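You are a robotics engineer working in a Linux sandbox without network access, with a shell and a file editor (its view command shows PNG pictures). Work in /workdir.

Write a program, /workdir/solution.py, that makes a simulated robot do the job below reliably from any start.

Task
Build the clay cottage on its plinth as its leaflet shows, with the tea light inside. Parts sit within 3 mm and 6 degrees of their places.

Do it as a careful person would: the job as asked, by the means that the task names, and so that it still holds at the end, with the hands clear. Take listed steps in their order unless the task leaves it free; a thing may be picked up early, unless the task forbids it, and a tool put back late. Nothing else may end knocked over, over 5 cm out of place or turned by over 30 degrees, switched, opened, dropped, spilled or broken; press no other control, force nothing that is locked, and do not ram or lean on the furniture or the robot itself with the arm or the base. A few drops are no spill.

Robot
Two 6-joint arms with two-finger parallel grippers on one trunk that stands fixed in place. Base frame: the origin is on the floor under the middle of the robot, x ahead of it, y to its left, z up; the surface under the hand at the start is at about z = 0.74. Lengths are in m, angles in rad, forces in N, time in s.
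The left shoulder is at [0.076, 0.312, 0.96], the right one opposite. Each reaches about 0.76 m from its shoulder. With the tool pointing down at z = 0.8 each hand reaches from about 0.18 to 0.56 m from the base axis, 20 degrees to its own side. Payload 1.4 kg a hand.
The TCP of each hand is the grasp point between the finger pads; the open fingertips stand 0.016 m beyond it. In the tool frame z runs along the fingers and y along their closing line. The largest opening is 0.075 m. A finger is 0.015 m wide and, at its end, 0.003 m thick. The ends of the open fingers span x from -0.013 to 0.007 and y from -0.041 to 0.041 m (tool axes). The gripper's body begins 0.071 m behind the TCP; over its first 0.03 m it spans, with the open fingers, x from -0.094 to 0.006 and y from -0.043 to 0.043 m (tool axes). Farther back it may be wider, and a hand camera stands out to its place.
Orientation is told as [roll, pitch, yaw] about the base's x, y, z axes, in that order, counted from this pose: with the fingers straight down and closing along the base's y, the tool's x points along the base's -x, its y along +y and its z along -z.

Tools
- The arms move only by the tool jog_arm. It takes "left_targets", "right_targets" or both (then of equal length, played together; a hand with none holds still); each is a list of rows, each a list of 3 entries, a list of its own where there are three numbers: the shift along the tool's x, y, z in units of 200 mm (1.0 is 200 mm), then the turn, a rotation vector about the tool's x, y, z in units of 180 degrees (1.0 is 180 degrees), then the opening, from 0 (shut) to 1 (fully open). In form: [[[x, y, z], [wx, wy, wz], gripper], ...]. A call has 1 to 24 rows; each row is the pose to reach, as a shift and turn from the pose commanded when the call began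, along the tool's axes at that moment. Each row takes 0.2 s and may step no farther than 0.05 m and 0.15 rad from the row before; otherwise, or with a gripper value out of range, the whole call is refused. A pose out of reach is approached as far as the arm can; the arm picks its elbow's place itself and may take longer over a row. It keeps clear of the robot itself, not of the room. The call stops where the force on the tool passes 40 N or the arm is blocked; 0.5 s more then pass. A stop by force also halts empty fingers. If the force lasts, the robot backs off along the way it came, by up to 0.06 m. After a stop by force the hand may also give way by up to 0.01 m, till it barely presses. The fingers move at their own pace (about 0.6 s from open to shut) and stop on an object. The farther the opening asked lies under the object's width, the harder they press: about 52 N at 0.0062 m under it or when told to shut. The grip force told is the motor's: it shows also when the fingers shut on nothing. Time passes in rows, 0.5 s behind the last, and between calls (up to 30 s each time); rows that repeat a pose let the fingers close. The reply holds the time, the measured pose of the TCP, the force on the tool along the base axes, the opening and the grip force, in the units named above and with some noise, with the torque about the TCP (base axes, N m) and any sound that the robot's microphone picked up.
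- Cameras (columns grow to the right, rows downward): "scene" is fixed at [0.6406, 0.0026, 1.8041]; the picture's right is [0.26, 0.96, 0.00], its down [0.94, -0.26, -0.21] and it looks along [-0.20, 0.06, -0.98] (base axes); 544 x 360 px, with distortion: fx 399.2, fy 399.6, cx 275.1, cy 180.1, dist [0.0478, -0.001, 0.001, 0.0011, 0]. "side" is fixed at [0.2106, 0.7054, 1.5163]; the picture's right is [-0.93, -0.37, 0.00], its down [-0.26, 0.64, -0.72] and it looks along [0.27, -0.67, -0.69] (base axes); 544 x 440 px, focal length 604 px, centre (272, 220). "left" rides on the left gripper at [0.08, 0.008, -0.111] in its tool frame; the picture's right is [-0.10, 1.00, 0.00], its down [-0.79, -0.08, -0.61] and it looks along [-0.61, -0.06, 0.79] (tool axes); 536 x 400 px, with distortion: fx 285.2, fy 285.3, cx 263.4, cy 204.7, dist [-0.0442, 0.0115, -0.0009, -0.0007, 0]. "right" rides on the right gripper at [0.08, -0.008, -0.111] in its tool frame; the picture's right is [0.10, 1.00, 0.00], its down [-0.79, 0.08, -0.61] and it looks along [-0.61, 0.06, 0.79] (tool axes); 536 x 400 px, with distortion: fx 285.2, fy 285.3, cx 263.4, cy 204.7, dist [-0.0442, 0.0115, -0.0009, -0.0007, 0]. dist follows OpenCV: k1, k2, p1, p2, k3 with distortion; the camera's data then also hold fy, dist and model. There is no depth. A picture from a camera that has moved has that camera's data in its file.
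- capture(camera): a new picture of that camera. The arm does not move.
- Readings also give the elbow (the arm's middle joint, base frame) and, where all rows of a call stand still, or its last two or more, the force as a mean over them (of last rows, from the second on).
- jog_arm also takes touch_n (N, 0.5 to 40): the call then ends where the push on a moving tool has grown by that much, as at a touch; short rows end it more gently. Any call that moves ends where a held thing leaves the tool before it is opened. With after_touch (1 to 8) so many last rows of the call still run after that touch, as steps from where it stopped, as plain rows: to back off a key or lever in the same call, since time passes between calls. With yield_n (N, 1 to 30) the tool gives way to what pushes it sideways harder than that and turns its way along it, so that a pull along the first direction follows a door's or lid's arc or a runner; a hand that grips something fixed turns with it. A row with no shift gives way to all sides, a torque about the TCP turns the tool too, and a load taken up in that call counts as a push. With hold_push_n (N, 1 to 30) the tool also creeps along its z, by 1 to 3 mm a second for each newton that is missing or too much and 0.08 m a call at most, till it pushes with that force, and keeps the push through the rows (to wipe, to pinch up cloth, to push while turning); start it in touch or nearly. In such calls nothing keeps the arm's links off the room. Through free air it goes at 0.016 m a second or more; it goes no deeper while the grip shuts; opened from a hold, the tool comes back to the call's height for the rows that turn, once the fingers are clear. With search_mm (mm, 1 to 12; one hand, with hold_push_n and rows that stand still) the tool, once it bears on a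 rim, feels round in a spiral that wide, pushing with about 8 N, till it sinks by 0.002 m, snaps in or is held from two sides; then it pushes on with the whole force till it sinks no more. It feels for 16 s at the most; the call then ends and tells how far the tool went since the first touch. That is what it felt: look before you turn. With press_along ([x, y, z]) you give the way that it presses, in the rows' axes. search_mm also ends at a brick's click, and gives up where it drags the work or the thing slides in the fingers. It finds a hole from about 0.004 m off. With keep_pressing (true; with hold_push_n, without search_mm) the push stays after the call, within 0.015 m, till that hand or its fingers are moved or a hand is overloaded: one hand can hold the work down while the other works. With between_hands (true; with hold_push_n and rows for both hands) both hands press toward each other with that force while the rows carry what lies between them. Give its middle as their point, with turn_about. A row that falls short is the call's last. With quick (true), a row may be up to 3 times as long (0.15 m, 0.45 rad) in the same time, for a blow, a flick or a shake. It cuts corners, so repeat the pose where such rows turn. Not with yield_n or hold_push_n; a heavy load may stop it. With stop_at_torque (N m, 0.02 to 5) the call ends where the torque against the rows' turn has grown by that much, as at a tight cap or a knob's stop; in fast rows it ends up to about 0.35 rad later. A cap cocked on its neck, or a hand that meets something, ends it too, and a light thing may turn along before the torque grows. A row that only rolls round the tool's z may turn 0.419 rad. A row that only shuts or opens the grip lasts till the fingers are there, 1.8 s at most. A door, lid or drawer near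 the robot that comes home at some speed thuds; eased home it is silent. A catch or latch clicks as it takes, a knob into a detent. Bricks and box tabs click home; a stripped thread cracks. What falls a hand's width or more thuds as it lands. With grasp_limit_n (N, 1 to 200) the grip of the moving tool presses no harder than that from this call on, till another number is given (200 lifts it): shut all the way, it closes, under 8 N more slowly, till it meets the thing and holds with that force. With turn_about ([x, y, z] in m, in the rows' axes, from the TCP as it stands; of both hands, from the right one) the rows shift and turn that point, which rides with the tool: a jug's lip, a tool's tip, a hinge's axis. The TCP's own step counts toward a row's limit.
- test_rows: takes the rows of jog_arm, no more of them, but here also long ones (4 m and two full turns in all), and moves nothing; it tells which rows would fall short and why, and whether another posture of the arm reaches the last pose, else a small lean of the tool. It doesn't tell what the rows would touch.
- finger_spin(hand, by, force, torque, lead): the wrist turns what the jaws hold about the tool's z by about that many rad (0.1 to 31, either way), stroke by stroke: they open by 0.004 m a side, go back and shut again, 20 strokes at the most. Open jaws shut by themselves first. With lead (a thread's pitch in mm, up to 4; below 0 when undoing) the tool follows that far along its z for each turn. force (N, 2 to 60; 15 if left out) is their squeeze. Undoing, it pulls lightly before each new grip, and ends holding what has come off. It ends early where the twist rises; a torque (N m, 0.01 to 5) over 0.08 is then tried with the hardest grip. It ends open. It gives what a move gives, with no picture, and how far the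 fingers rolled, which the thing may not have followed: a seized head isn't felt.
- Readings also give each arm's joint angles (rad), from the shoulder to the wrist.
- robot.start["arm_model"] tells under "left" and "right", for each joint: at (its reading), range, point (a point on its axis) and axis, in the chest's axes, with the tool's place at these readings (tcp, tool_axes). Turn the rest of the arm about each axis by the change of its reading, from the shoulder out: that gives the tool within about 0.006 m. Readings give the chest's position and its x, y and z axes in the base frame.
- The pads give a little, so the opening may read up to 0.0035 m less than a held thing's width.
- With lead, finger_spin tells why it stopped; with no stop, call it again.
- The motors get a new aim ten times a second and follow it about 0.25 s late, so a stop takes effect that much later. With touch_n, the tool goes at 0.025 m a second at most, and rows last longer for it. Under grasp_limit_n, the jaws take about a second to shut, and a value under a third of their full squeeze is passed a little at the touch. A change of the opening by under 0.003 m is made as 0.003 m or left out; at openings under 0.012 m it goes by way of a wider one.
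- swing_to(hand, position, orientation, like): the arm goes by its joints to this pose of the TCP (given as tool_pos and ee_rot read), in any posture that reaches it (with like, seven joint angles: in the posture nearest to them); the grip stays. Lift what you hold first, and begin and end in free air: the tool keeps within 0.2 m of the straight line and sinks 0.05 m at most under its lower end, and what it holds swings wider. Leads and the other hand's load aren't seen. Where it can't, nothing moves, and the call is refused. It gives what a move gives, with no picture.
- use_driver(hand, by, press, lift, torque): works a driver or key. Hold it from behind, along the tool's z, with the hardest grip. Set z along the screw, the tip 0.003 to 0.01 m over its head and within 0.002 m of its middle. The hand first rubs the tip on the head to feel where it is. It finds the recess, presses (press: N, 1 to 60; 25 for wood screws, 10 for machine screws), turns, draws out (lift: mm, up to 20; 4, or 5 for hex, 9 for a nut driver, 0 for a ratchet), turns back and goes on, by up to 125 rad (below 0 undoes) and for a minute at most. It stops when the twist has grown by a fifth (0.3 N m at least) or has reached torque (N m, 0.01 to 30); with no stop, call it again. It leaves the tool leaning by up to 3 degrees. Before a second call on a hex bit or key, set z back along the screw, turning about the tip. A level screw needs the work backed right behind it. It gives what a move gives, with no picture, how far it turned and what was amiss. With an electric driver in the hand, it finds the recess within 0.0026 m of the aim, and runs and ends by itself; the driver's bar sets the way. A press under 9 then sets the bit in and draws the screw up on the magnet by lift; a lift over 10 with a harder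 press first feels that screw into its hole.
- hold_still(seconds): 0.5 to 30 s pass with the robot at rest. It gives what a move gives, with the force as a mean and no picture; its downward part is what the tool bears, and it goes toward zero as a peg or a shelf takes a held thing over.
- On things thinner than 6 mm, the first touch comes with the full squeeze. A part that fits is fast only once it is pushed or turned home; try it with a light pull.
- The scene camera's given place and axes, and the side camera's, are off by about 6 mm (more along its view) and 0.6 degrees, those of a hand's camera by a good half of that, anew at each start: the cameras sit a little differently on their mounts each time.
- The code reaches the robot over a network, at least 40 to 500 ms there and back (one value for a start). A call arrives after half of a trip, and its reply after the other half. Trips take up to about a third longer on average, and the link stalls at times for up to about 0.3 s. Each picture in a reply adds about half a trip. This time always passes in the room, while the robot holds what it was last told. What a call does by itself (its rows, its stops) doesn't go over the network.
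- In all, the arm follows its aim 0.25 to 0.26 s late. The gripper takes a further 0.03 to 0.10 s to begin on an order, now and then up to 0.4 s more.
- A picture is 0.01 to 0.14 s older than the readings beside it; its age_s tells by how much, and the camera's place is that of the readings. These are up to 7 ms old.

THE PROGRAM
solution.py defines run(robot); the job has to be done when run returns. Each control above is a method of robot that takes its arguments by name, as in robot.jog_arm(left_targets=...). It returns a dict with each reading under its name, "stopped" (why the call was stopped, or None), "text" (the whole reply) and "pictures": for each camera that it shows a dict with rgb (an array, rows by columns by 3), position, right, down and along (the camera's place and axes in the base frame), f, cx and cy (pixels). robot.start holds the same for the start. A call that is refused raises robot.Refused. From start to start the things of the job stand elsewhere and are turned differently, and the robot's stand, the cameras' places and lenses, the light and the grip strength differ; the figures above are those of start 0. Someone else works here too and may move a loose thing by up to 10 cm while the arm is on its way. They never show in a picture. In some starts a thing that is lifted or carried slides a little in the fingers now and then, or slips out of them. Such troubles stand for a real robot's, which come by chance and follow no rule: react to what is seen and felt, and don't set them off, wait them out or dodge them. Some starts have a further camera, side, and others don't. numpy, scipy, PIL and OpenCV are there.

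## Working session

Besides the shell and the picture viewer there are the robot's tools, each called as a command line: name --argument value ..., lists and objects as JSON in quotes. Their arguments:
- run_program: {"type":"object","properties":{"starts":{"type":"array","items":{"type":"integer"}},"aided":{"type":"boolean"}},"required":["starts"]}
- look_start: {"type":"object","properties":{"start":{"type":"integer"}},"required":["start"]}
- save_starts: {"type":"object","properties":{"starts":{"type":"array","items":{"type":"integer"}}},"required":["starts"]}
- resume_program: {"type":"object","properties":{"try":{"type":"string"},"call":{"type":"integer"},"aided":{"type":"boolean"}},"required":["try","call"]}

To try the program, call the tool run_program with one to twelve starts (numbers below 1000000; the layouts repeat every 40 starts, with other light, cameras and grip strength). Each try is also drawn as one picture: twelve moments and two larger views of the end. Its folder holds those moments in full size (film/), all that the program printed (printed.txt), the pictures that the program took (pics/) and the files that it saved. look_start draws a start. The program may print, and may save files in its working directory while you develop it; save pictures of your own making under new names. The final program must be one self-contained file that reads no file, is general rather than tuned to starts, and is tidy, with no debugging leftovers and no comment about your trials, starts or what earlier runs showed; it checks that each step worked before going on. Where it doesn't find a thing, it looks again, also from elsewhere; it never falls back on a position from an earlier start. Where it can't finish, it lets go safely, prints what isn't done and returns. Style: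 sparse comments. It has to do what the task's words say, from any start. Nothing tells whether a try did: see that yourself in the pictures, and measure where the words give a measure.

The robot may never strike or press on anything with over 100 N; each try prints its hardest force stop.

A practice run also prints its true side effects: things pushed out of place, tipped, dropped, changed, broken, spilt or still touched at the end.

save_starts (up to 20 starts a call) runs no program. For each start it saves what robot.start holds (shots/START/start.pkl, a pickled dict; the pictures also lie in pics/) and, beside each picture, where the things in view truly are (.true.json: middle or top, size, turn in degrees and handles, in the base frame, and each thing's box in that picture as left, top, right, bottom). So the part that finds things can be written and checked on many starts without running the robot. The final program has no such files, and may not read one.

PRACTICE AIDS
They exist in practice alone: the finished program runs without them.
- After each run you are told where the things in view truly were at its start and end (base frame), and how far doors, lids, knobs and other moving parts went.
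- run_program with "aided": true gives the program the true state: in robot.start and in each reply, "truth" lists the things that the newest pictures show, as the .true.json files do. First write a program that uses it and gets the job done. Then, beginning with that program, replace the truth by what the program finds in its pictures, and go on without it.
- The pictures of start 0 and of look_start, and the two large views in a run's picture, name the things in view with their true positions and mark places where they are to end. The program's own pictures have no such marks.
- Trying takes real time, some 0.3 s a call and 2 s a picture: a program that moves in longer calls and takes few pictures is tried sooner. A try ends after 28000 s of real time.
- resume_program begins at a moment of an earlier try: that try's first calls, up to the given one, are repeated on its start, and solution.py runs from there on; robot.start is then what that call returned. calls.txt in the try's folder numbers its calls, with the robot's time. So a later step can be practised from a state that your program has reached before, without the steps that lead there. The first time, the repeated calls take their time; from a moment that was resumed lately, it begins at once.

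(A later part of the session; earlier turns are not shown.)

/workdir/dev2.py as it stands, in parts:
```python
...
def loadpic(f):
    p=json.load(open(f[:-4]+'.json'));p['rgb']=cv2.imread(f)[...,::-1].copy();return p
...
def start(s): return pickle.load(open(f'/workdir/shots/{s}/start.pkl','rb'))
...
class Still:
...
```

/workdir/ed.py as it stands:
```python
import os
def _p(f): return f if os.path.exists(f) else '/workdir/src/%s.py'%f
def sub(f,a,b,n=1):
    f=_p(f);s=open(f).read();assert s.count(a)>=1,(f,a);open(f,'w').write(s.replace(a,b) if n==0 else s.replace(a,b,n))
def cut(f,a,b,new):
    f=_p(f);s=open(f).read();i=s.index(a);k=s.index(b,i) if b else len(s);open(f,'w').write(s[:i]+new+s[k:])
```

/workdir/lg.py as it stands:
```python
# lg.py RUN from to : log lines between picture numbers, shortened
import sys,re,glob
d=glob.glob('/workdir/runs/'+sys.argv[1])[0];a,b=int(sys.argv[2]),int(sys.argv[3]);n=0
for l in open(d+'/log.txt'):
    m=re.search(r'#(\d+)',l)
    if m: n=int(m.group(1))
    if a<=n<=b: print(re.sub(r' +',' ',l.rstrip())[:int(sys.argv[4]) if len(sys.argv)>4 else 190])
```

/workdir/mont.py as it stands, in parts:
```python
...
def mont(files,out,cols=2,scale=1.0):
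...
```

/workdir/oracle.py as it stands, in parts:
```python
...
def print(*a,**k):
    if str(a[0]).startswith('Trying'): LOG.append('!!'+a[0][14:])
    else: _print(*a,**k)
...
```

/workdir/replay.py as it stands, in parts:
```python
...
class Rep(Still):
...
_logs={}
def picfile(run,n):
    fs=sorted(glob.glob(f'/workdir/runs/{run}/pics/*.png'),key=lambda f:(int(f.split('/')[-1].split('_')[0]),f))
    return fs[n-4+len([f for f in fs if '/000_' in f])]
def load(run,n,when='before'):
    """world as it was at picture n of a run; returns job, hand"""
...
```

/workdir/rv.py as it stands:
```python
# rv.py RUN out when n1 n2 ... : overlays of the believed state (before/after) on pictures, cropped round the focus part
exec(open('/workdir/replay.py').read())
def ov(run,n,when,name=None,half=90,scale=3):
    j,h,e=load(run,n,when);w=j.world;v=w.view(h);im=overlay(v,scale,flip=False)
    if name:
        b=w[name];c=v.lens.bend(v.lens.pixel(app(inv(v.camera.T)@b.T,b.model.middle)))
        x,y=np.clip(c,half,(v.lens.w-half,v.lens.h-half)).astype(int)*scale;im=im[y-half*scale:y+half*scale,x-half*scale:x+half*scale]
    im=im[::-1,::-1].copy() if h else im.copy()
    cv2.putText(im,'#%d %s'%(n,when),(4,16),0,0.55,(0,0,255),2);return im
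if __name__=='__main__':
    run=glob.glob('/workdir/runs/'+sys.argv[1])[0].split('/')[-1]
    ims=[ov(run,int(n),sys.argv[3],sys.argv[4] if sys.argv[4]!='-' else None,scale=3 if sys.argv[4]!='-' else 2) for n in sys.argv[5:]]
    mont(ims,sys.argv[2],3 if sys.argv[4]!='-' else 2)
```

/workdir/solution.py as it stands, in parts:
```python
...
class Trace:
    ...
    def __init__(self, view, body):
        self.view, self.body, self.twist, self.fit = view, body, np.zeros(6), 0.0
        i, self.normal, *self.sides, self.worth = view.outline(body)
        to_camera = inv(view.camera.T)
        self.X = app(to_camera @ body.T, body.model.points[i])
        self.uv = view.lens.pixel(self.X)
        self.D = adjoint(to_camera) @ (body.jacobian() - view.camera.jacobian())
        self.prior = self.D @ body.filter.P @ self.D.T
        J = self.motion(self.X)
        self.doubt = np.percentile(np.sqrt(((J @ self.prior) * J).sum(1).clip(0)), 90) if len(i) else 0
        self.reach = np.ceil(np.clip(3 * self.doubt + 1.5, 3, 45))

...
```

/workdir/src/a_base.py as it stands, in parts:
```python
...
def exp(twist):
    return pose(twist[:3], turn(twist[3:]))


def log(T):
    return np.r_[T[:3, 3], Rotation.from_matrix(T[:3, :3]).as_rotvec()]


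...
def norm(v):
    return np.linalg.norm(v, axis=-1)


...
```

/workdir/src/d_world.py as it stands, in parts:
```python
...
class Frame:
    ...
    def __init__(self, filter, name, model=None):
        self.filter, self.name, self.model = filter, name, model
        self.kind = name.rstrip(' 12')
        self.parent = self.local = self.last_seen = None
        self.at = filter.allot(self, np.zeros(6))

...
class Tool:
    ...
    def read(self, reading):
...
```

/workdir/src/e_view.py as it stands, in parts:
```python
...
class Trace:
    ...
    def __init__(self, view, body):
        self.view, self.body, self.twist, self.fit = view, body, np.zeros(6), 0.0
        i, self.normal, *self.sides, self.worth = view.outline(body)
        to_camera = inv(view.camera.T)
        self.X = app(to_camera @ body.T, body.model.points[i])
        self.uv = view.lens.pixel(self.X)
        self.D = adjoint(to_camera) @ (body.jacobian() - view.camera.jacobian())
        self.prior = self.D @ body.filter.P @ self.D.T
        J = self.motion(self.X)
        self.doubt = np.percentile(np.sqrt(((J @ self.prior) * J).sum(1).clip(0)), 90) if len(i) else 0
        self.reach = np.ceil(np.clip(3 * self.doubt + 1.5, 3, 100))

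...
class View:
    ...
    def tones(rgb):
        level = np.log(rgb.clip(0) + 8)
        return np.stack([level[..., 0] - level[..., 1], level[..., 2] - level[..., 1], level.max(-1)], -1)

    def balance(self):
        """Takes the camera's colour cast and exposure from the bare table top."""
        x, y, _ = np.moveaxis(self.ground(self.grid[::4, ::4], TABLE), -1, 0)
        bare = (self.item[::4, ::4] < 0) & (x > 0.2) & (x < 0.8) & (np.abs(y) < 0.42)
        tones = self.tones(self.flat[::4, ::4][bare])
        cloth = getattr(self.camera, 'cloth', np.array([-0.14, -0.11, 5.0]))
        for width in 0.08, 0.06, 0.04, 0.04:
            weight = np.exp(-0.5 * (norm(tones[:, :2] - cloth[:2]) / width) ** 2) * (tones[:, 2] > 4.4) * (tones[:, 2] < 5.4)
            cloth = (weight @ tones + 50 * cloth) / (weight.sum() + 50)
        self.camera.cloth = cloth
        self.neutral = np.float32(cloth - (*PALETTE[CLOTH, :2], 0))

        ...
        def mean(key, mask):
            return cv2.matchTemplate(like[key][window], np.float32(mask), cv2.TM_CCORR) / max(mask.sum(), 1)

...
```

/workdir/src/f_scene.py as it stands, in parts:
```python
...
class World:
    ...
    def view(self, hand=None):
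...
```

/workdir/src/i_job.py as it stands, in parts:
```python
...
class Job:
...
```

```bash
cd /workdir && python3 lg.py 029_start81 4 14 150; python3 rv.py 029_start81 v/b.png before - 8 9; python3 rv.py 029_start104 v/c.png before - 8 9;python3 -c "
import cv2,numpy as np
cv2.imwrite('v/b.png',cv2.resize(np.vstack([cv2.imread('v/b.png'),cv2.imread('v/c.png')]),None,fx=0.7,fy=0.7,interpolation=cv2.INTER_AREA))"
```

```text
 24 #5 L PL:906/0.91/1.00 MOVED PL[8.6 -2.1 0.1 -0.0 0.1 0.5] MOVED SB[9.0 -1.4 -0.1 0.0 -0.0 0.2] MOVED PB[8.5 3.2 -0.1 -0.0 -0.0 0.2] MOVED tea[0.2 
 31 #6 L PL:905/0.94/1.00 MOVED PL[1.6 -3.3 -0.3 -0.0 -0.0 -0.0] MOVED SB[2.6 -3.3 -0.1 -0.0 0.1 -0.1] MOVED PB[2.7 -1.7 0.0 0.0 -0.0 0.1] MOVED tea[-
 36 #7 L PL:829/0.92/0.99 MOVED PL[0.3 -2.3 0.0 -0.0 0.0 0.2] MOVED SB[0.6 -2.7 -0.1 -0.0 -0.0 0.1] MOVED PB[1.4 -1.5 -0.2 0.0 0.0 0.1] MOVED tea[-2.3
 52 #8 R PL:1012/0.02/0.00 SB:405/0.09/0.00 gD:215/0.00/0.00 gW:338/0.00/0.00 w2:222/0.00/0.00 w1:142/0.00/0.00 MOVED PL[-1.8 1.3 -0.0 -0.0 -0.0 0.1] 
 60 #9 R SB:356/0.01/0.00 gD:189/0.00/0.00 gW:209/0.00/0.00 w1:265/0.00/0.00 w2:214/0.00/0.00 fen:209/0.43/0.42 PL:844/0.03/0.00 tea:151/0.16/0.01
 69 #10 R SB:166/0.46/0.00 PL:758/0.01/0.00
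 79 LOCATE slotted board True
 84 #11 L SB:334/0.97/1.00
 84 found slotted board [518. 271. 754.] -88
 84 LOCATE peg board True
 91 #12 R PL:711/0.03/0.05 PB:153/0.57/0.63 tea:150/0.24/0.06 fen:191/0.49/0.79
 91 found peg board [ 354. -239. 755.] -106
 91 LOCATE tea light True
 98 #13 R PL:540/0.58/0.23 tea:155/0.73/0.59 gD:284/0.20/0.24 gW:334/0.42/0.43 w1:211/0.38/0.60 w2:209/0.42/0.50
 98 found tea light [344. -34. 740.] 0
 98 LOCATE roof 1 True
 109 #14 L PL:764/0.93/1.00 r1:313/0.86/0.96
 109 found roof 1 [638. 68. 740.] 9
 109 LOCATE roof 2 True
```

View /workdir/v/b.png

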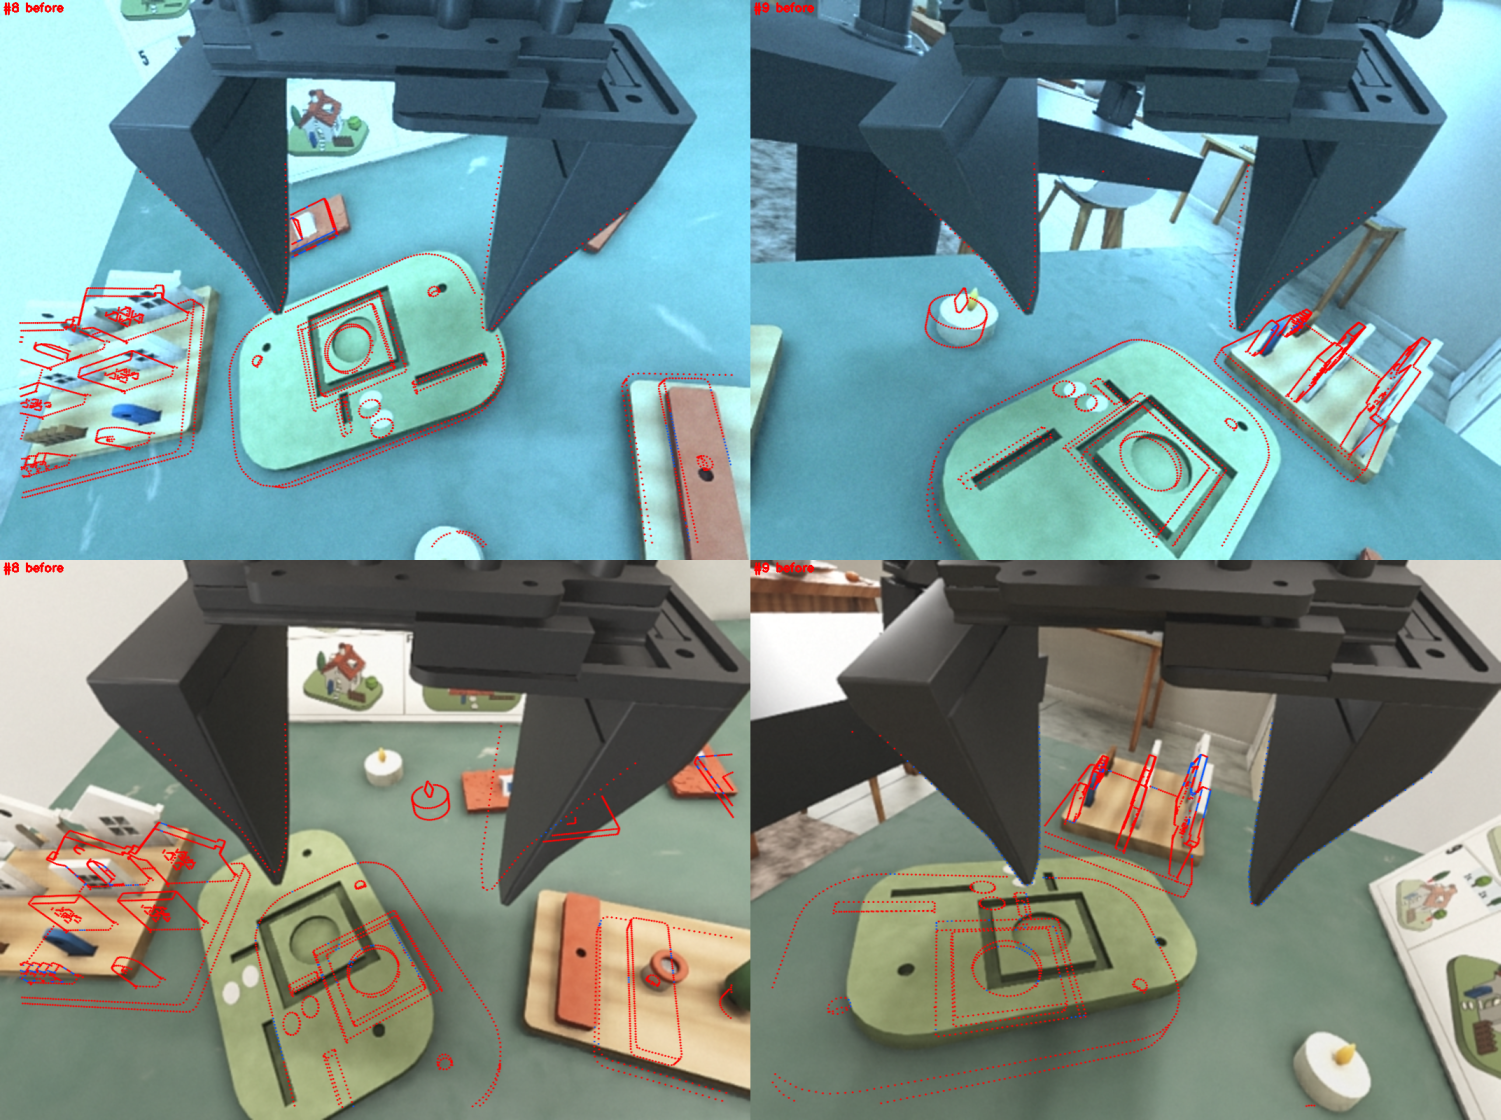

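```bash
cd /workdir && python3 - <<'E'
from ed import *
sub('e_view','3 * self.doubt + 1.5, 3, 100)','3 * self.doubt + 1.5, 3, 45)')
cut('e_view',"        cloth = getattr(self.camera, 'cloth'","        self.camera.cloth = cloth","""        few = tones[::1 + len(tones) // 400]
        cloth = self.camera.cloth
        if cloth is None:
            cloth = few[np.argmax(np.exp(-0.5 * (norm((few[:, None] - few) * (1, 1, 0.15)) / 0.03) ** 2).sum(1) * (np.abs(few[:, 2] - 4.9) < 0.7))]
        for width in 0.08, 0.06, 0.04, 0.04:
            weight = np.exp(-0.5 * (norm(tones[:, :2] - cloth[:2]) / width) ** 2) * (np.abs(tones[:, 2] - cloth[2]) < 0.5)
            cloth = (weight @ tones + 50 * cloth) / (weight.sum() + 50)
""")
sub('d_world','self.parent = self.local = self.last_seen = None','self.parent = self.local = self.last_seen = self.cloth = None')
E
cat > t.py <<'E'
exec(open('replay.py').read())
np.set_printoptions(precision=2,suppress=True)
for f in sorted(glob.glob('runs/02[579]_*/log.pkl')):
    run=f.split('/')[1];L=pickle.load(open(f,'rb'));_logs.clear();_logs[run]=L;out=[]
    for k,side in enumerate(('left','right')):
        e=[x for x in L if x['side']==side][0]
        j,h,_=load(run,e['n']);h.camera.cloth=None;j.world.view(h)
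        ref=np.median([x['after']['hands'][k][2] for x in L[len(L)//2:]],0)
        out+=[h.camera.cloth,(h.camera.cloth-ref)]
    j,h,_=load(run,L[0]['n']);j.world.view(None)
    print(run,*out,j.world.overhead.cloth)
E
python3 t.py
```

```text
025_start23 [-0.11 -0.14  5.05] [0.01 0.   0.06] [-0.14 -0.12  5.03] [0.01 0.   0.02] [-0.11 -0.14  5.13]
025_start24 [-0.16 -0.1   4.77] [-0.   -0.   -0.04] [-0.15 -0.11  5.1 ] [0.01 0.01 0.12] [-0.16 -0.1   4.85]
025_start25 [-0.13 -0.13  4.95] [ 0.    0.   -0.05] [-0.13 -0.15  4.75] [-0.01 -0.01 -0.25] [-0.13 -0.14  4.78]
025_start26 [-0.12 -0.14  5.02] [0.01 0.01 0.12] [-0.13 -0.14  5.04] [0.01 0.   0.05] [ 0.03 -0.04  4.13]
025_start27 [-0.17 -0.08  4.9 ] [ 0.   -0.   -0.08] [-0.12 -0.11  4.73] [ 0.    0.   -0.11] [-0.18 -0.08  4.99]
025_start29 [-0.18 -0.11  4.83] [-0.  -0.  -0.2] [-0.15 -0.12  4.97] [-0.   -0.01 -0.09] [-0.19 -0.11  4.79]
025_start30 [-0.18 -0.1   4.93] [0.01 0.   0.04] [-0.15 -0.12  4.82] [ 0.    0.   -0.07] [-0.02  0.    4.25]
025_start31 [-0.16 -0.13  4.84] [-0.   -0.   -0.09] [-0.12 -0.15  4.82] [ 0.   -0.   -0.13] [-0.   -0.03  5.42]
025_start32 [-0.14 -0.09  5.06] [0.01 0.01 0.04] [-0.14 -0.11  4.83] [ 0.   0.  -0.1] [-0.14 -0.09  5.02]
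025_start33 [-0.16 -0.12  4.78] [ 0.    0.   -0.22] [-0.15 -0.12  5.04] [ 0.01 -0.   -0.01] [-0.09 -0.32  5.12]
025_start34 [-0.13 -0.12  4.95] [0.01 0.01 0.01] [-0.16 -0.1   4.94] [-0.   -0.   -0.05] [ 0.03 -0.06  4.21]
025_start35 [-0.15 -0.11  5.1 ] [-0.    0.    0.04] [-0.15 -0.13  5.21] [0.01 0.   0.1 ] [-0.15 -0.12  5.16]
027_start108 [-0.15 -0.1   4.92] [ 0.01  0.   -0.08] [-0.17 -0.13  4.7 ] [ 0.   -0.   -0.19] [-0.15 -0.1   5.06]
027_start36 [-0.12 -0.13  5.03] [ 0.    0.   -0.03] [-0.14 -0.15  4.98] [0.01 0.01 0.01] [ 0.01 -0.05  5.47]
027_start37 [-0.15 -0.13  5.18] [0.01 0.01 0.21] [-0.12 -0.16  4.79] [-0.   -0.01 -0.11] [-0.15 -0.13  5.2 ]
027_start41 [-0.13 -0.13  4.84] [ 0.    0.   -0.09] [-0.17 -0.09  5.12] [0.01 0.   0.09] [-0.13 -0.14  4.8 ]
027_start45 [-0.13 -0.16  4.84] [ 0.   -0.   -0.03] [-0.14 -0.16  4.99] [-0.    0.    0.03] [ 0.03 -0.04  5.46]
027_start49 [-0.16 -0.11  4.92] [ 0.   -0.   -0.06] [-0.12 -0.15  4.78] [ 0.   -0.01 -0.2 ] [-0.03 -0.02  4.17]
027_start54 [-0.14 -0.11  5.23] [0.01 0.01 0.19] [-0.16 -0.1   5.12] [ 0.   -0.    0.02] [-0.13 -0.1   5.33]
027_start57 [-0.08 -0.15  4.85] [-0.   -0.   -0.14] [-0.14 -0.13  4.8 ] [ 0.   -0.   -0.15] [-0.09 -0.16  4.83]
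027_start64 [-0.14 -0.06  5.06] [0.01 0.   0.09] [-0.16 -0.1   5.28] [0.01 0.   0.22] [-0.15 -0.07  4.97]
027_start70 [-0.14 -0.12  4.97] [ 0.    0.01 -0.12] [-0.19 -0.12  5.03] [0.01 0.   0.18] [-0.07 -0.31  5.28]
027_start71 [-0.2  -0.08  5.04] [0.   0.01 0.07] [-0.18 -0.1   4.82] [-0.   -0.   -0.15] [-0.19 -0.08  5.05]
027_start83 [-0.14 -0.14  4.84] [-0.01 -0.   -0.25] [-0.14 -0.14  4.95] [-0.   -0.01 -0.09] [-0.06 -0.34  5.2 ]
029_start104 [-0.13 -0.13  5.01] [0.01 0.01 0.08] [-0.13 -0.12  5.03] [0.01 0.01 0.14] [-0.13 -0.13  4.71]
029_start116 [-0.15 -0.14  5.02] [ 0.   -0.    0.03] [-0.11 -0.16  5.17] [ 0.01 -0.    0.03] [-0.14 -0.14  5.06]
029_start148 [-0.14 -0.13  4.92] [0.01 0.   0.02] [-0.16 -0.14  4.93] [0.01 0.   0.04] [ 0.01 -0.05  4.12]
029_start42 [-0.14 -0.1   4.8 ] [ 0.01  0.   -0.06] [-0.14 -0.11  5.06] [0.01 0.   0.07] [-0.15 -0.11  4.86]
029_start44 [-0.1  -0.12  5.14] [0.01 0.01 0.2 ] [-0.1  -0.09  5.15] [0.   0.   0.13] [-0.1  -0.12  5.2 ]
029_start46 [-0.15 -0.1   5.08] [0.   0.   0.05] [-0.2  -0.08  4.85] [-0.   -0.01 -0.06] [ 0.   -0.04  4.16]
029_start48 [-0.13 -0.14  5.11] [0.01 0.01 0.08] [-0.17 -0.12  4.89] [ 0.   -0.01 -0.19] [-0.13 -0.15  5.09]
029_start50 [-0.19 -0.09  4.89] [-0.  -0.  -0.2] [-0.18 -0.08  4.95] [-0.01 -0.01 -0.16] [-0.11 -0.27  5.26]
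029_start76 [-0.14 -0.13  4.97] [-0. -0.  0.] [-0.15 -0.12  4.87] [ 0.   -0.01 -0.15] [-0.15 -0.13  5.05]
029_start81 [-0.16 -0.09  4.87] [ 0.01  0.   -0.1 ] [-0.51  0.11  5.38] [0.02 0.01 0.17] [-0.15 -0.08  5.08]
029_start94 [-0.13 -0.14  5.11] [0.01 0.01 0.14] [-0.11 -0.15  5.1 ] [ 0.01  0.   -0.04] [-0.13 -0.14  5.18]
029_start97 [-0.15 -0.1   4.8 ] [ 0.01  0.   -0.25] [-0.17 -0.1   5.03] [0.   0.01 0.07] [-0.15 -0.1   4.91]
```

```bash
cd /workdir && cat > t.py <<'E'
exec(open('replay.py').read())
np.set_printoptions(precision=2,suppress=True)
out=[]
for d in sorted(glob.glob('runs/02[3-9]_*')):
    run=d.split('/')[1]
    try: f=picfile(run,4)
    except Exception: continue
    if 'scene' not in f: continue
    r=Rep(0);r.pic=loadpic(f);r.start['pictures']['scene']=r.pic;j=Job(r);j.world.view(None);out.append(j.world.overhead.cloth)
out=np.array(out);print(len(out),out.min(0),out.max(0));print(out[np.argsort(-norm((out-np.median(out,0))*(1,1,0.2)))[:6]])
E
python3 t.py; grep -n "class Still" -A14 dev2.py
```

```text
52 [-0.21 -0.22  4.75] [-0.01 -0.05  5.26]
[[-0.01 -0.15  5.14]
 [-0.12 -0.22  5.06]
 [-0.21 -0.07  5.13]
 [-0.19 -0.06  5.03]
 [-0.19 -0.06  4.94]
 [-0.16 -0.05  5.07]]
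43:class Still:
44-    Refused=KeyError
45-    def __init__(s,n): s.start=start(n)
46-    def capture(s,camera): return {'pictures':{camera:s.start['pictures'][camera]}}
```

save_starts --starts '[200,201,202,203,204,205,206,207,208,209,210,211,212,213,214,215,216,217,218,219]'

```text
shots/200: start.pkl, pics/000_scene.true.json, pics/000_right.true.json, pics/000_left.true.json, pics/000_side.true.json
shots/201: start.pkl, pics/000_scene.true.json, pics/000_right.true.json, pics/000_left.true.json, pics/000_side.true.json
shots/202: start.pkl, pics/000_scene.true.json, pics/000_right.true.json, pics/000_left.true.json, pics/000_side.true.json
shots/203: start.pkl, pics/000_scene.true.json, pics/000_right.true.json, pics/000_left.true.json, pics/000_side.true.json
shots/204: start.pkl, pics/000_scene.true.json, pics/000_right.true.json, pics/000_left.true.json, pics/000_side.true.json
shots/205: start.pkl, pics/000_scene.true.json, pics/000_right.true.json, pics/000_left.true.json, pics/000_side.true.json
shots/206: start.pkl, pics/000_scene.true.json, pics/000_right.true.json, pics/000_left.true.json, pics/000_side.true.json
shots/207: start.pkl, pics/000_scene.true.json, pics/000_right.true.json, pics/000_left.true.json, pics/000_side.true.json
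shots/208: start.pkl, pics/000_scene.true.json, pics/000_right.true.json, pics/000_left.true.json, pics/000_side.true.json
shots/209: start.pkl, pics/000_scene.true.json, pics/000_right.true.json, pics/000_left.true.json, pics/000_side.true.json
shots/210: start.pkl, pics/000_scene.true.json, pics/000_right.true.json, pics/000_left.true.json, pics/000_side.true.json
shots/211: start.pkl, pics/000_scene.true.json, pics/000_right.true.json, pics/000_left.true.json, pics/000_side.true.json
shots/212: start.pkl, pics/000_scene.true.json, pics/000_right.true.json, pics/000_left.true.json, pics/000_side.true.json
shots/213: start.pkl, pics/000_scene.true.json, pics/000_right.true.json, pics/000_left.true.json, pics/000_side.true.json
shots/214: start.pkl, pics/000_scene.true.json, pics/000_right.true.json, pics/000_left.true.json, pics/000_side.true.json
shots/215: start.pkl, pics/000_scene.true.json, pics/000_right.true.json, pics/000_left.true.json, pics/000_side.true.json
shots/216: start.pkl, pics/000_scene.true.json, pics/000_right.true.json, pics/000_left.true.json, pics/000_side.true.json
shots/217: start.pkl, pics/000_scene.true.json, pics/000_right.true.json, pics/000_left.true.json, pics/000_side.true.json
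shots/218: start.pkl, pics/000_scene.true.json, pics/000_right.true.json, pics/000_left.true.json, pics/000_side.true.json
shots/219: start.pkl, pics/000_scene.true.json, pics/000_right.true.json, pics/000_left.true.json, pics/000_side.true.json
```

save_starts --starts '[220,221,222,223,224,225,226,227,228,229,230,231,232,233,234,235,236,237,238,239]'

```text
shots/220: start.pkl, pics/000_scene.true.json, pics/000_right.true.json, pics/000_left.true.json, pics/000_side.true.json
shots/221: start.pkl, pics/000_scene.true.json, pics/000_right.true.json, pics/000_left.true.json, pics/000_side.true.json
shots/222: start.pkl, pics/000_scene.true.json, pics/000_right.true.json, pics/000_left.true.json, pics/000_side.true.json
shots/223: start.pkl, pics/000_scene.true.json, pics/000_right.true.json, pics/000_left.true.json, pics/000_side.true.json
shots/224: start.pkl, pics/000_scene.true.json, pics/000_right.true.json, pics/000_left.true.json, pics/000_side.true.json
shots/225: start.pkl, pics/000_scene.true.json, pics/000_right.true.json, pics/000_left.true.json, pics/000_side.true.json
shots/226: start.pkl, pics/000_scene.true.json, pics/000_right.true.json, pics/000_left.true.json, pics/000_side.true.json
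shots/227: start.pkl, pics/000_scene.true.json, pics/000_right.true.json, pics/000_left.true.json, pics/000_side.true.json
shots/228: start.pkl, pics/000_scene.true.json, pics/000_right.true.json, pics/000_left.true.json, pics/000_side.true.json
shots/229: start.pkl, pics/000_scene.true.json, pics/000_right.true.json, pics/000_left.true.json, pics/000_side.true.json
shots/230: start.pkl, pics/000_scene.true.json, pics/000_right.true.json, pics/000_left.true.json, pics/000_side.true.json
shots/231: start.pkl, pics/000_scene.true.json, pics/000_right.true.json, pics/000_left.true.json, pics/000_side.true.json
shots/232: start.pkl, pics/000_scene.true.json, pics/000_right.true.json, pics/000_left.true.json, pics/000_side.true.json
shots/233: start.pkl, pics/000_scene.true.json, pics/000_right.true.json, pics/000_left.true.json, pics/000_side.true.json
shots/234: start.pkl, pics/000_scene.true.json, pics/000_right.true.json, pics/000_left.true.json, pics/000_side.true.json
shots/235: start.pkl, pics/000_scene.true.json, pics/000_right.true.json, pics/000_left.true.json, pics/000_side.true.json
shots/236: start.pkl, pics/000_scene.true.json, pics/000_right.true.json, pics/000_left.true.json, pics/000_side.true.json
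shots/237: start.pkl, pics/000_scene.true.json, pics/000_right.true.json, pics/000_left.true.json, pics/000_side.true.json
shots/238: start.pkl, pics/000_scene.true.json, pics/000_right.true.json, pics/000_left.true.json, pics/000_side.true.json
shots/239: start.pkl, pics/000_scene.true.json, pics/000_right.true.json, pics/000_left.true.json, pics/000_side.true.json
```

save_starts --starts '[240,241,242,243,244,245,246,247,248,249,250,251,252,253,254,255,256,257,258,259]'

```text
shots/240: start.pkl, pics/000_scene.true.json, pics/000_right.true.json, pics/000_left.true.json, pics/000_side.true.json
shots/241: start.pkl, pics/000_scene.true.json, pics/000_right.true.json, pics/000_left.true.json, pics/000_side.true.json
shots/242: start.pkl, pics/000_scene.true.json, pics/000_right.true.json, pics/000_left.true.json, pics/000_side.true.json
shots/243: start.pkl, pics/000_scene.true.json, pics/000_right.true.json, pics/000_left.true.json, pics/000_side.true.json
shots/244: start.pkl, pics/000_scene.true.json, pics/000_right.true.json, pics/000_left.true.json, pics/000_side.true.json
shots/245: start.pkl, pics/000_scene.true.json, pics/000_right.true.json, pics/000_left.true.json, pics/000_side.true.json
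shots/246: start.pkl, pics/000_scene.true.json, pics/000_right.true.json, pics/000_left.true.json, pics/000_side.true.json
shots/247: start.pkl, pics/000_scene.true.json, pics/000_right.true.json, pics/000_left.true.json, pics/000_side.true.json
shots/248: start.pkl, pics/000_scene.true.json, pics/000_right.true.json, pics/000_left.true.json, pics/000_side.true.json
shots/249: start.pkl, pics/000_scene.true.json, pics/000_right.true.json, pics/000_left.true.json, pics/000_side.true.json
shots/250: start.pkl, pics/000_scene.true.json, pics/000_right.true.json, pics/000_left.true.json, pics/000_side.true.json
shots/251: start.pkl, pics/000_scene.true.json, pics/000_right.true.json, pics/000_left.true.json, pics/000_side.true.json
shots/252: start.pkl, pics/000_scene.true.json, pics/000_right.true.json, pics/000_left.true.json, pics/000_side.true.json
shots/253: start.pkl, pics/000_scene.true.json, pics/000_right.true.json, pics/000_left.true.json, pics/000_side.true.json
shots/254: start.pkl, pics/000_scene.true.json, pics/000_right.true.json, pics/000_left.true.json, pics/000_side.true.json
shots/255: start.pkl, pics/000_scene.true.json, pics/000_right.true.json, pics/000_left.true.json, pics/000_side.true.json
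shots/256: start.pkl, pics/000_scene.true.json, pics/000_right.true.json, pics/000_left.true.json, pics/000_side.true.json
shots/257: start.pkl, pics/000_scene.true.json, pics/000_right.true.json, pics/000_left.true.json, pics/000_side.true.json
shots/258: start.pkl, pics/000_scene.true.json, pics/000_right.true.json, pics/000_left.true.json, pics/000_side.true.json
shots/259: start.pkl, pics/000_scene.true.json, pics/000_right.true.json, pics/000_left.true.json, pics/000_side.true.json
```

save_starts --starts '[260,261,262,263,264,265,266,267,268,269,270,271,272,273,274,275,276,277,278,279]'

```text
shots/260: start.pkl, pics/000_scene.true.json, pics/000_right.true.json, pics/000_left.true.json, pics/000_side.true.json
shots/261: start.pkl, pics/000_scene.true.json, pics/000_right.true.json, pics/000_left.true.json, pics/000_side.true.json
shots/262: start.pkl, pics/000_scene.true.json, pics/000_right.true.json, pics/000_left.true.json, pics/000_side.true.json
shots/263: start.pkl, pics/000_scene.true.json, pics/000_right.true.json, pics/000_left.true.json, pics/000_side.true.json
shots/264: start.pkl, pics/000_scene.true.json, pics/000_right.true.json, pics/000_left.true.json, pics/000_side.true.json
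shots/265: start.pkl, pics/000_scene.true.json, pics/000_right.true.json, pics/000_left.true.json, pics/000_side.true.json
shots/266: start.pkl, pics/000_scene.true.json, pics/000_right.true.json, pics/000_left.true.json, pics/000_side.true.json
shots/267: start.pkl, pics/000_scene.true.json, pics/000_right.true.json, pics/000_left.true.json, pics/000_side.true.json
shots/268: start.pkl, pics/000_scene.true.json, pics/000_right.true.json, pics/000_left.true.json, pics/000_side.true.json
shots/269: start.pkl, pics/000_scene.true.json, pics/000_right.true.json, pics/000_left.true.json, pics/000_side.true.json
shots/270: start.pkl, pics/000_scene.true.json, pics/000_right.true.json, pics/000_left.true.json, pics/000_side.true.json
shots/271: start.pkl, pics/000_scene.true.json, pics/000_right.true.json, pics/000_left.true.json, pics/000_side.true.json
shots/272: start.pkl, pics/000_scene.true.json, pics/000_right.true.json, pics/000_left.true.json, pics/000_side.true.json
shots/273: start.pkl, pics/000_scene.true.json, pics/000_right.true.json, pics/000_left.true.json, pics/000_side.true.json
shots/274: start.pkl, pics/000_scene.true.json, pics/000_right.true.json, pics/000_left.true.json, pics/000_side.true.json
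shots/275: start.pkl, pics/000_scene.true.json, pics/000_right.true.json, pics/000_left.true.json, pics/000_side.true.json
shots/276: start.pkl, pics/000_scene.true.json, pics/000_right.true.json, pics/000_left.true.json, pics/000_side.true.json
shots/277: start.pkl, pics/000_scene.true.json, pics/000_right.true.json, pics/000_left.true.json, pics/000_side.true.json
shots/278: start.pkl, pics/000_scene.true.json, pics/000_right.true.json, pics/000_left.true.json, pics/000_side.true.json
shots/279: start.pkl, pics/000_scene.true.json, pics/000_right.true.json, pics/000_left.true.json, pics/000_side.true.json
```

save_starts --starts '[280,281,282,283,284,285,286,287,288,289,290,291,292,293,294,295,296,297,298,299]'

```text
shots/280: start.pkl, pics/000_scene.true.json, pics/000_right.true.json, pics/000_left.true.json, pics/000_side.true.json
shots/281: start.pkl, pics/000_scene.true.json, pics/000_right.true.json, pics/000_left.true.json, pics/000_side.true.json
shots/282: start.pkl, pics/000_scene.true.json, pics/000_right.true.json, pics/000_left.true.json, pics/000_side.true.json
shots/283: start.pkl, pics/000_scene.true.json, pics/000_right.true.json, pics/000_left.true.json, pics/000_side.true.json
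shots/284: start.pkl, pics/000_scene.true.json, pics/000_right.true.json, pics/000_left.true.json, pics/000_side.true.json
shots/285: start.pkl, pics/000_scene.true.json, pics/000_right.true.json, pics/000_left.true.json, pics/000_side.true.json
shots/286: start.pkl, pics/000_scene.true.json, pics/000_right.true.json, pics/000_left.true.json, pics/000_side.true.json
shots/287: start.pkl, pics/000_scene.true.json, pics/000_right.true.json, pics/000_left.true.json, pics/000_side.true.json
shots/288: start.pkl, pics/000_scene.true.json, pics/000_right.true.json, pics/000_left.true.json, pics/000_side.true.json
shots/289: start.pkl, pics/000_scene.true.json, pics/000_right.true.json, pics/000_left.true.json, pics/000_side.true.json
shots/290: start.pkl, pics/000_scene.true.json, pics/000_right.true.json, pics/000_left.true.json, pics/000_side.true.json
shots/291: start.pkl, pics/000_scene.true.json, pics/000_right.true.json, pics/000_left.true.json, pics/000_side.true.json
shots/292: start.pkl, pics/000_scene.true.json, pics/000_right.true.json, pics/000_left.true.json, pics/000_side.true.json
shots/293: start.pkl, pics/000_scene.true.json, pics/000_right.true.json, pics/000_left.true.json, pics/000_side.true.json
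shots/294: start.pkl, pics/000_scene.true.json, pics/000_right.true.json, pics/000_left.true.json, pics/000_side.true.json
shots/295: start.pkl, pics/000_scene.true.json, pics/000_right.true.json, pics/000_left.true.json, pics/000_side.true.json
shots/296: start.pkl, pics/000_scene.true.json, pics/000_right.true.json, pics/000_left.true.json, pics/000_side.true.json
shots/297: start.pkl, pics/000_scene.true.json, pics/000_right.true.json, pics/000_left.true.json, pics/000_side.true.json
shots/298: start.pkl, pics/000_scene.true.json, pics/000_right.true.json, pics/000_left.true.json, pics/000_side.true.json
shots/299: start.pkl, pics/000_scene.true.json, pics/000_right.true.json, pics/000_left.true.json, pics/000_side.true.json
```

```bash
cd /workdir && cat > t.py <<'E'
exec(open('replay.py').read())
np.set_printoptions(precision=2,suppress=True)
rows=[]
for s in list(range(40))+list(range(200,300)):
    j=Job(Still(s));w=j.world
    for h in None,*w.hands:
        v=w.view(h);g=v.image.mean(2)
        noise=np.median(np.abs(g-cv2.medianBlur(np.float32(g),3)))
        sharp=np.percentile(np.abs(cv2.Laplacian(cv2.GaussianBlur(g,(0,0),0.8),cv2.CV_32F)),99.5)/np.percentile(np.hypot(*np.gradient(cv2.GaussianBlur(g,(0,0),0.8))),99.5)
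        rows.append((s,v.camera.name,*v.camera.cloth,noise,sharp,(v.image.max(2)>250).mean()))
pickle.dump(rows,open('v/cams.pkl','wb'))
A=np.array([r[2:] for r in rows]);print(np.percentile(A,[0,2,10,50,90,98,100],0))
d=norm((A[:,:3]-np.median(A[:,:3],0))*(1,1,0.2))
for i in np.argsort(-d)[:22]: print(rows[i][:2],A[i])
ims=[]
for i in list(np.argsort(-d)[:8])+list(np.argsort(-A[:,3])[:2])+list(np.argsort(A[:,4])[:2]):
    im=cv2.imread('shots/%d/pics/000_%s.png'%rows[i][:2]);im=cv2.resize(im,(536,400));cv2.putText(im,'%d %s'%rows[i][:2],(4,16),0,0.55,(0,0,255),2);ims.append(im)
mont(ims,'v/a.png',4,0.85)
E
python3 t.py
```

```text
[[-0.23 -0.22  4.57  0.33  0.57  0.  ]
 [-0.19 -0.16  4.8   0.33  0.61  0.  ]
 [-0.17 -0.14  4.92  0.33  0.66  0.  ]
 [-0.14 -0.11  5.03  0.33  0.82  0.03]
 [-0.1  -0.08  5.19  1.    1.02  0.1 ]
 [-0.08 -0.06  5.28  1.    1.09  0.17]
 [ 0.03 -0.03  5.35  1.33  1.15  0.39]]
(13, 'left') [ 0.03 -0.16  4.8   0.33  0.67  0.15]
(36, 'scene') [-0.01 -0.15  5.1   0.67  0.91  0.13]
(10, 'left') [-0.23 -0.03  5.26  0.33  0.62  0.03]
(274, 'left') [-0.12 -0.22  5.27  0.33  0.77  0.33]
(244, 'right') [-0.05 -0.18  4.99  0.67  0.76  0.04]
(239, 'scene') [-0.06 -0.17  4.88  0.33  0.95  0.  ]
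(272, 'scene') [-0.12 -0.13  4.57  0.67  0.94  0.  ]
(260, 'scene') [-0.06 -0.16  4.95  1.    1.03  0.06]
(9, 'right') [-0.08 -0.13  5.35  0.67  0.81  0.11]
(247, 'scene') [-0.07 -0.15  4.91  0.67  1.04  0.05]
(226, 'right') [-0.2  -0.1   4.76  1.    0.83  0.  ]
(246, 'left') [-0.09 -0.18  5.02  1.    0.76  0.05]
(3, 'right') [-0.19 -0.06  5.2   0.33  0.91  0.09]
(292, 'right') [-0.09 -0.17  5.15  0.67  0.76  0.17]
(260, 'left') [-0.09 -0.13  4.76  0.67  0.6   0.  ]
(216, 'left') [-0.2  -0.08  5.06  0.33  0.81  0.  ]
(246, 'scene') [-0.07 -0.15  5.02  1.    0.92  0.05]
(2, 'right') [-0.07 -0.13  5.12  0.33  0.64  0.06]
(27, 'scene') [-0.19 -0.06  5.02  0.67  1.05  0.  ]
(5, 'left') [-0.08 -0.15  4.95  0.33  0.7   0.01]
(14, 'scene') [-0.17 -0.05  4.93  0.67  0.84  0.03]
(298, 'scene') [-0.09 -0.15  4.86  0.67  1.1   0.  ]
```

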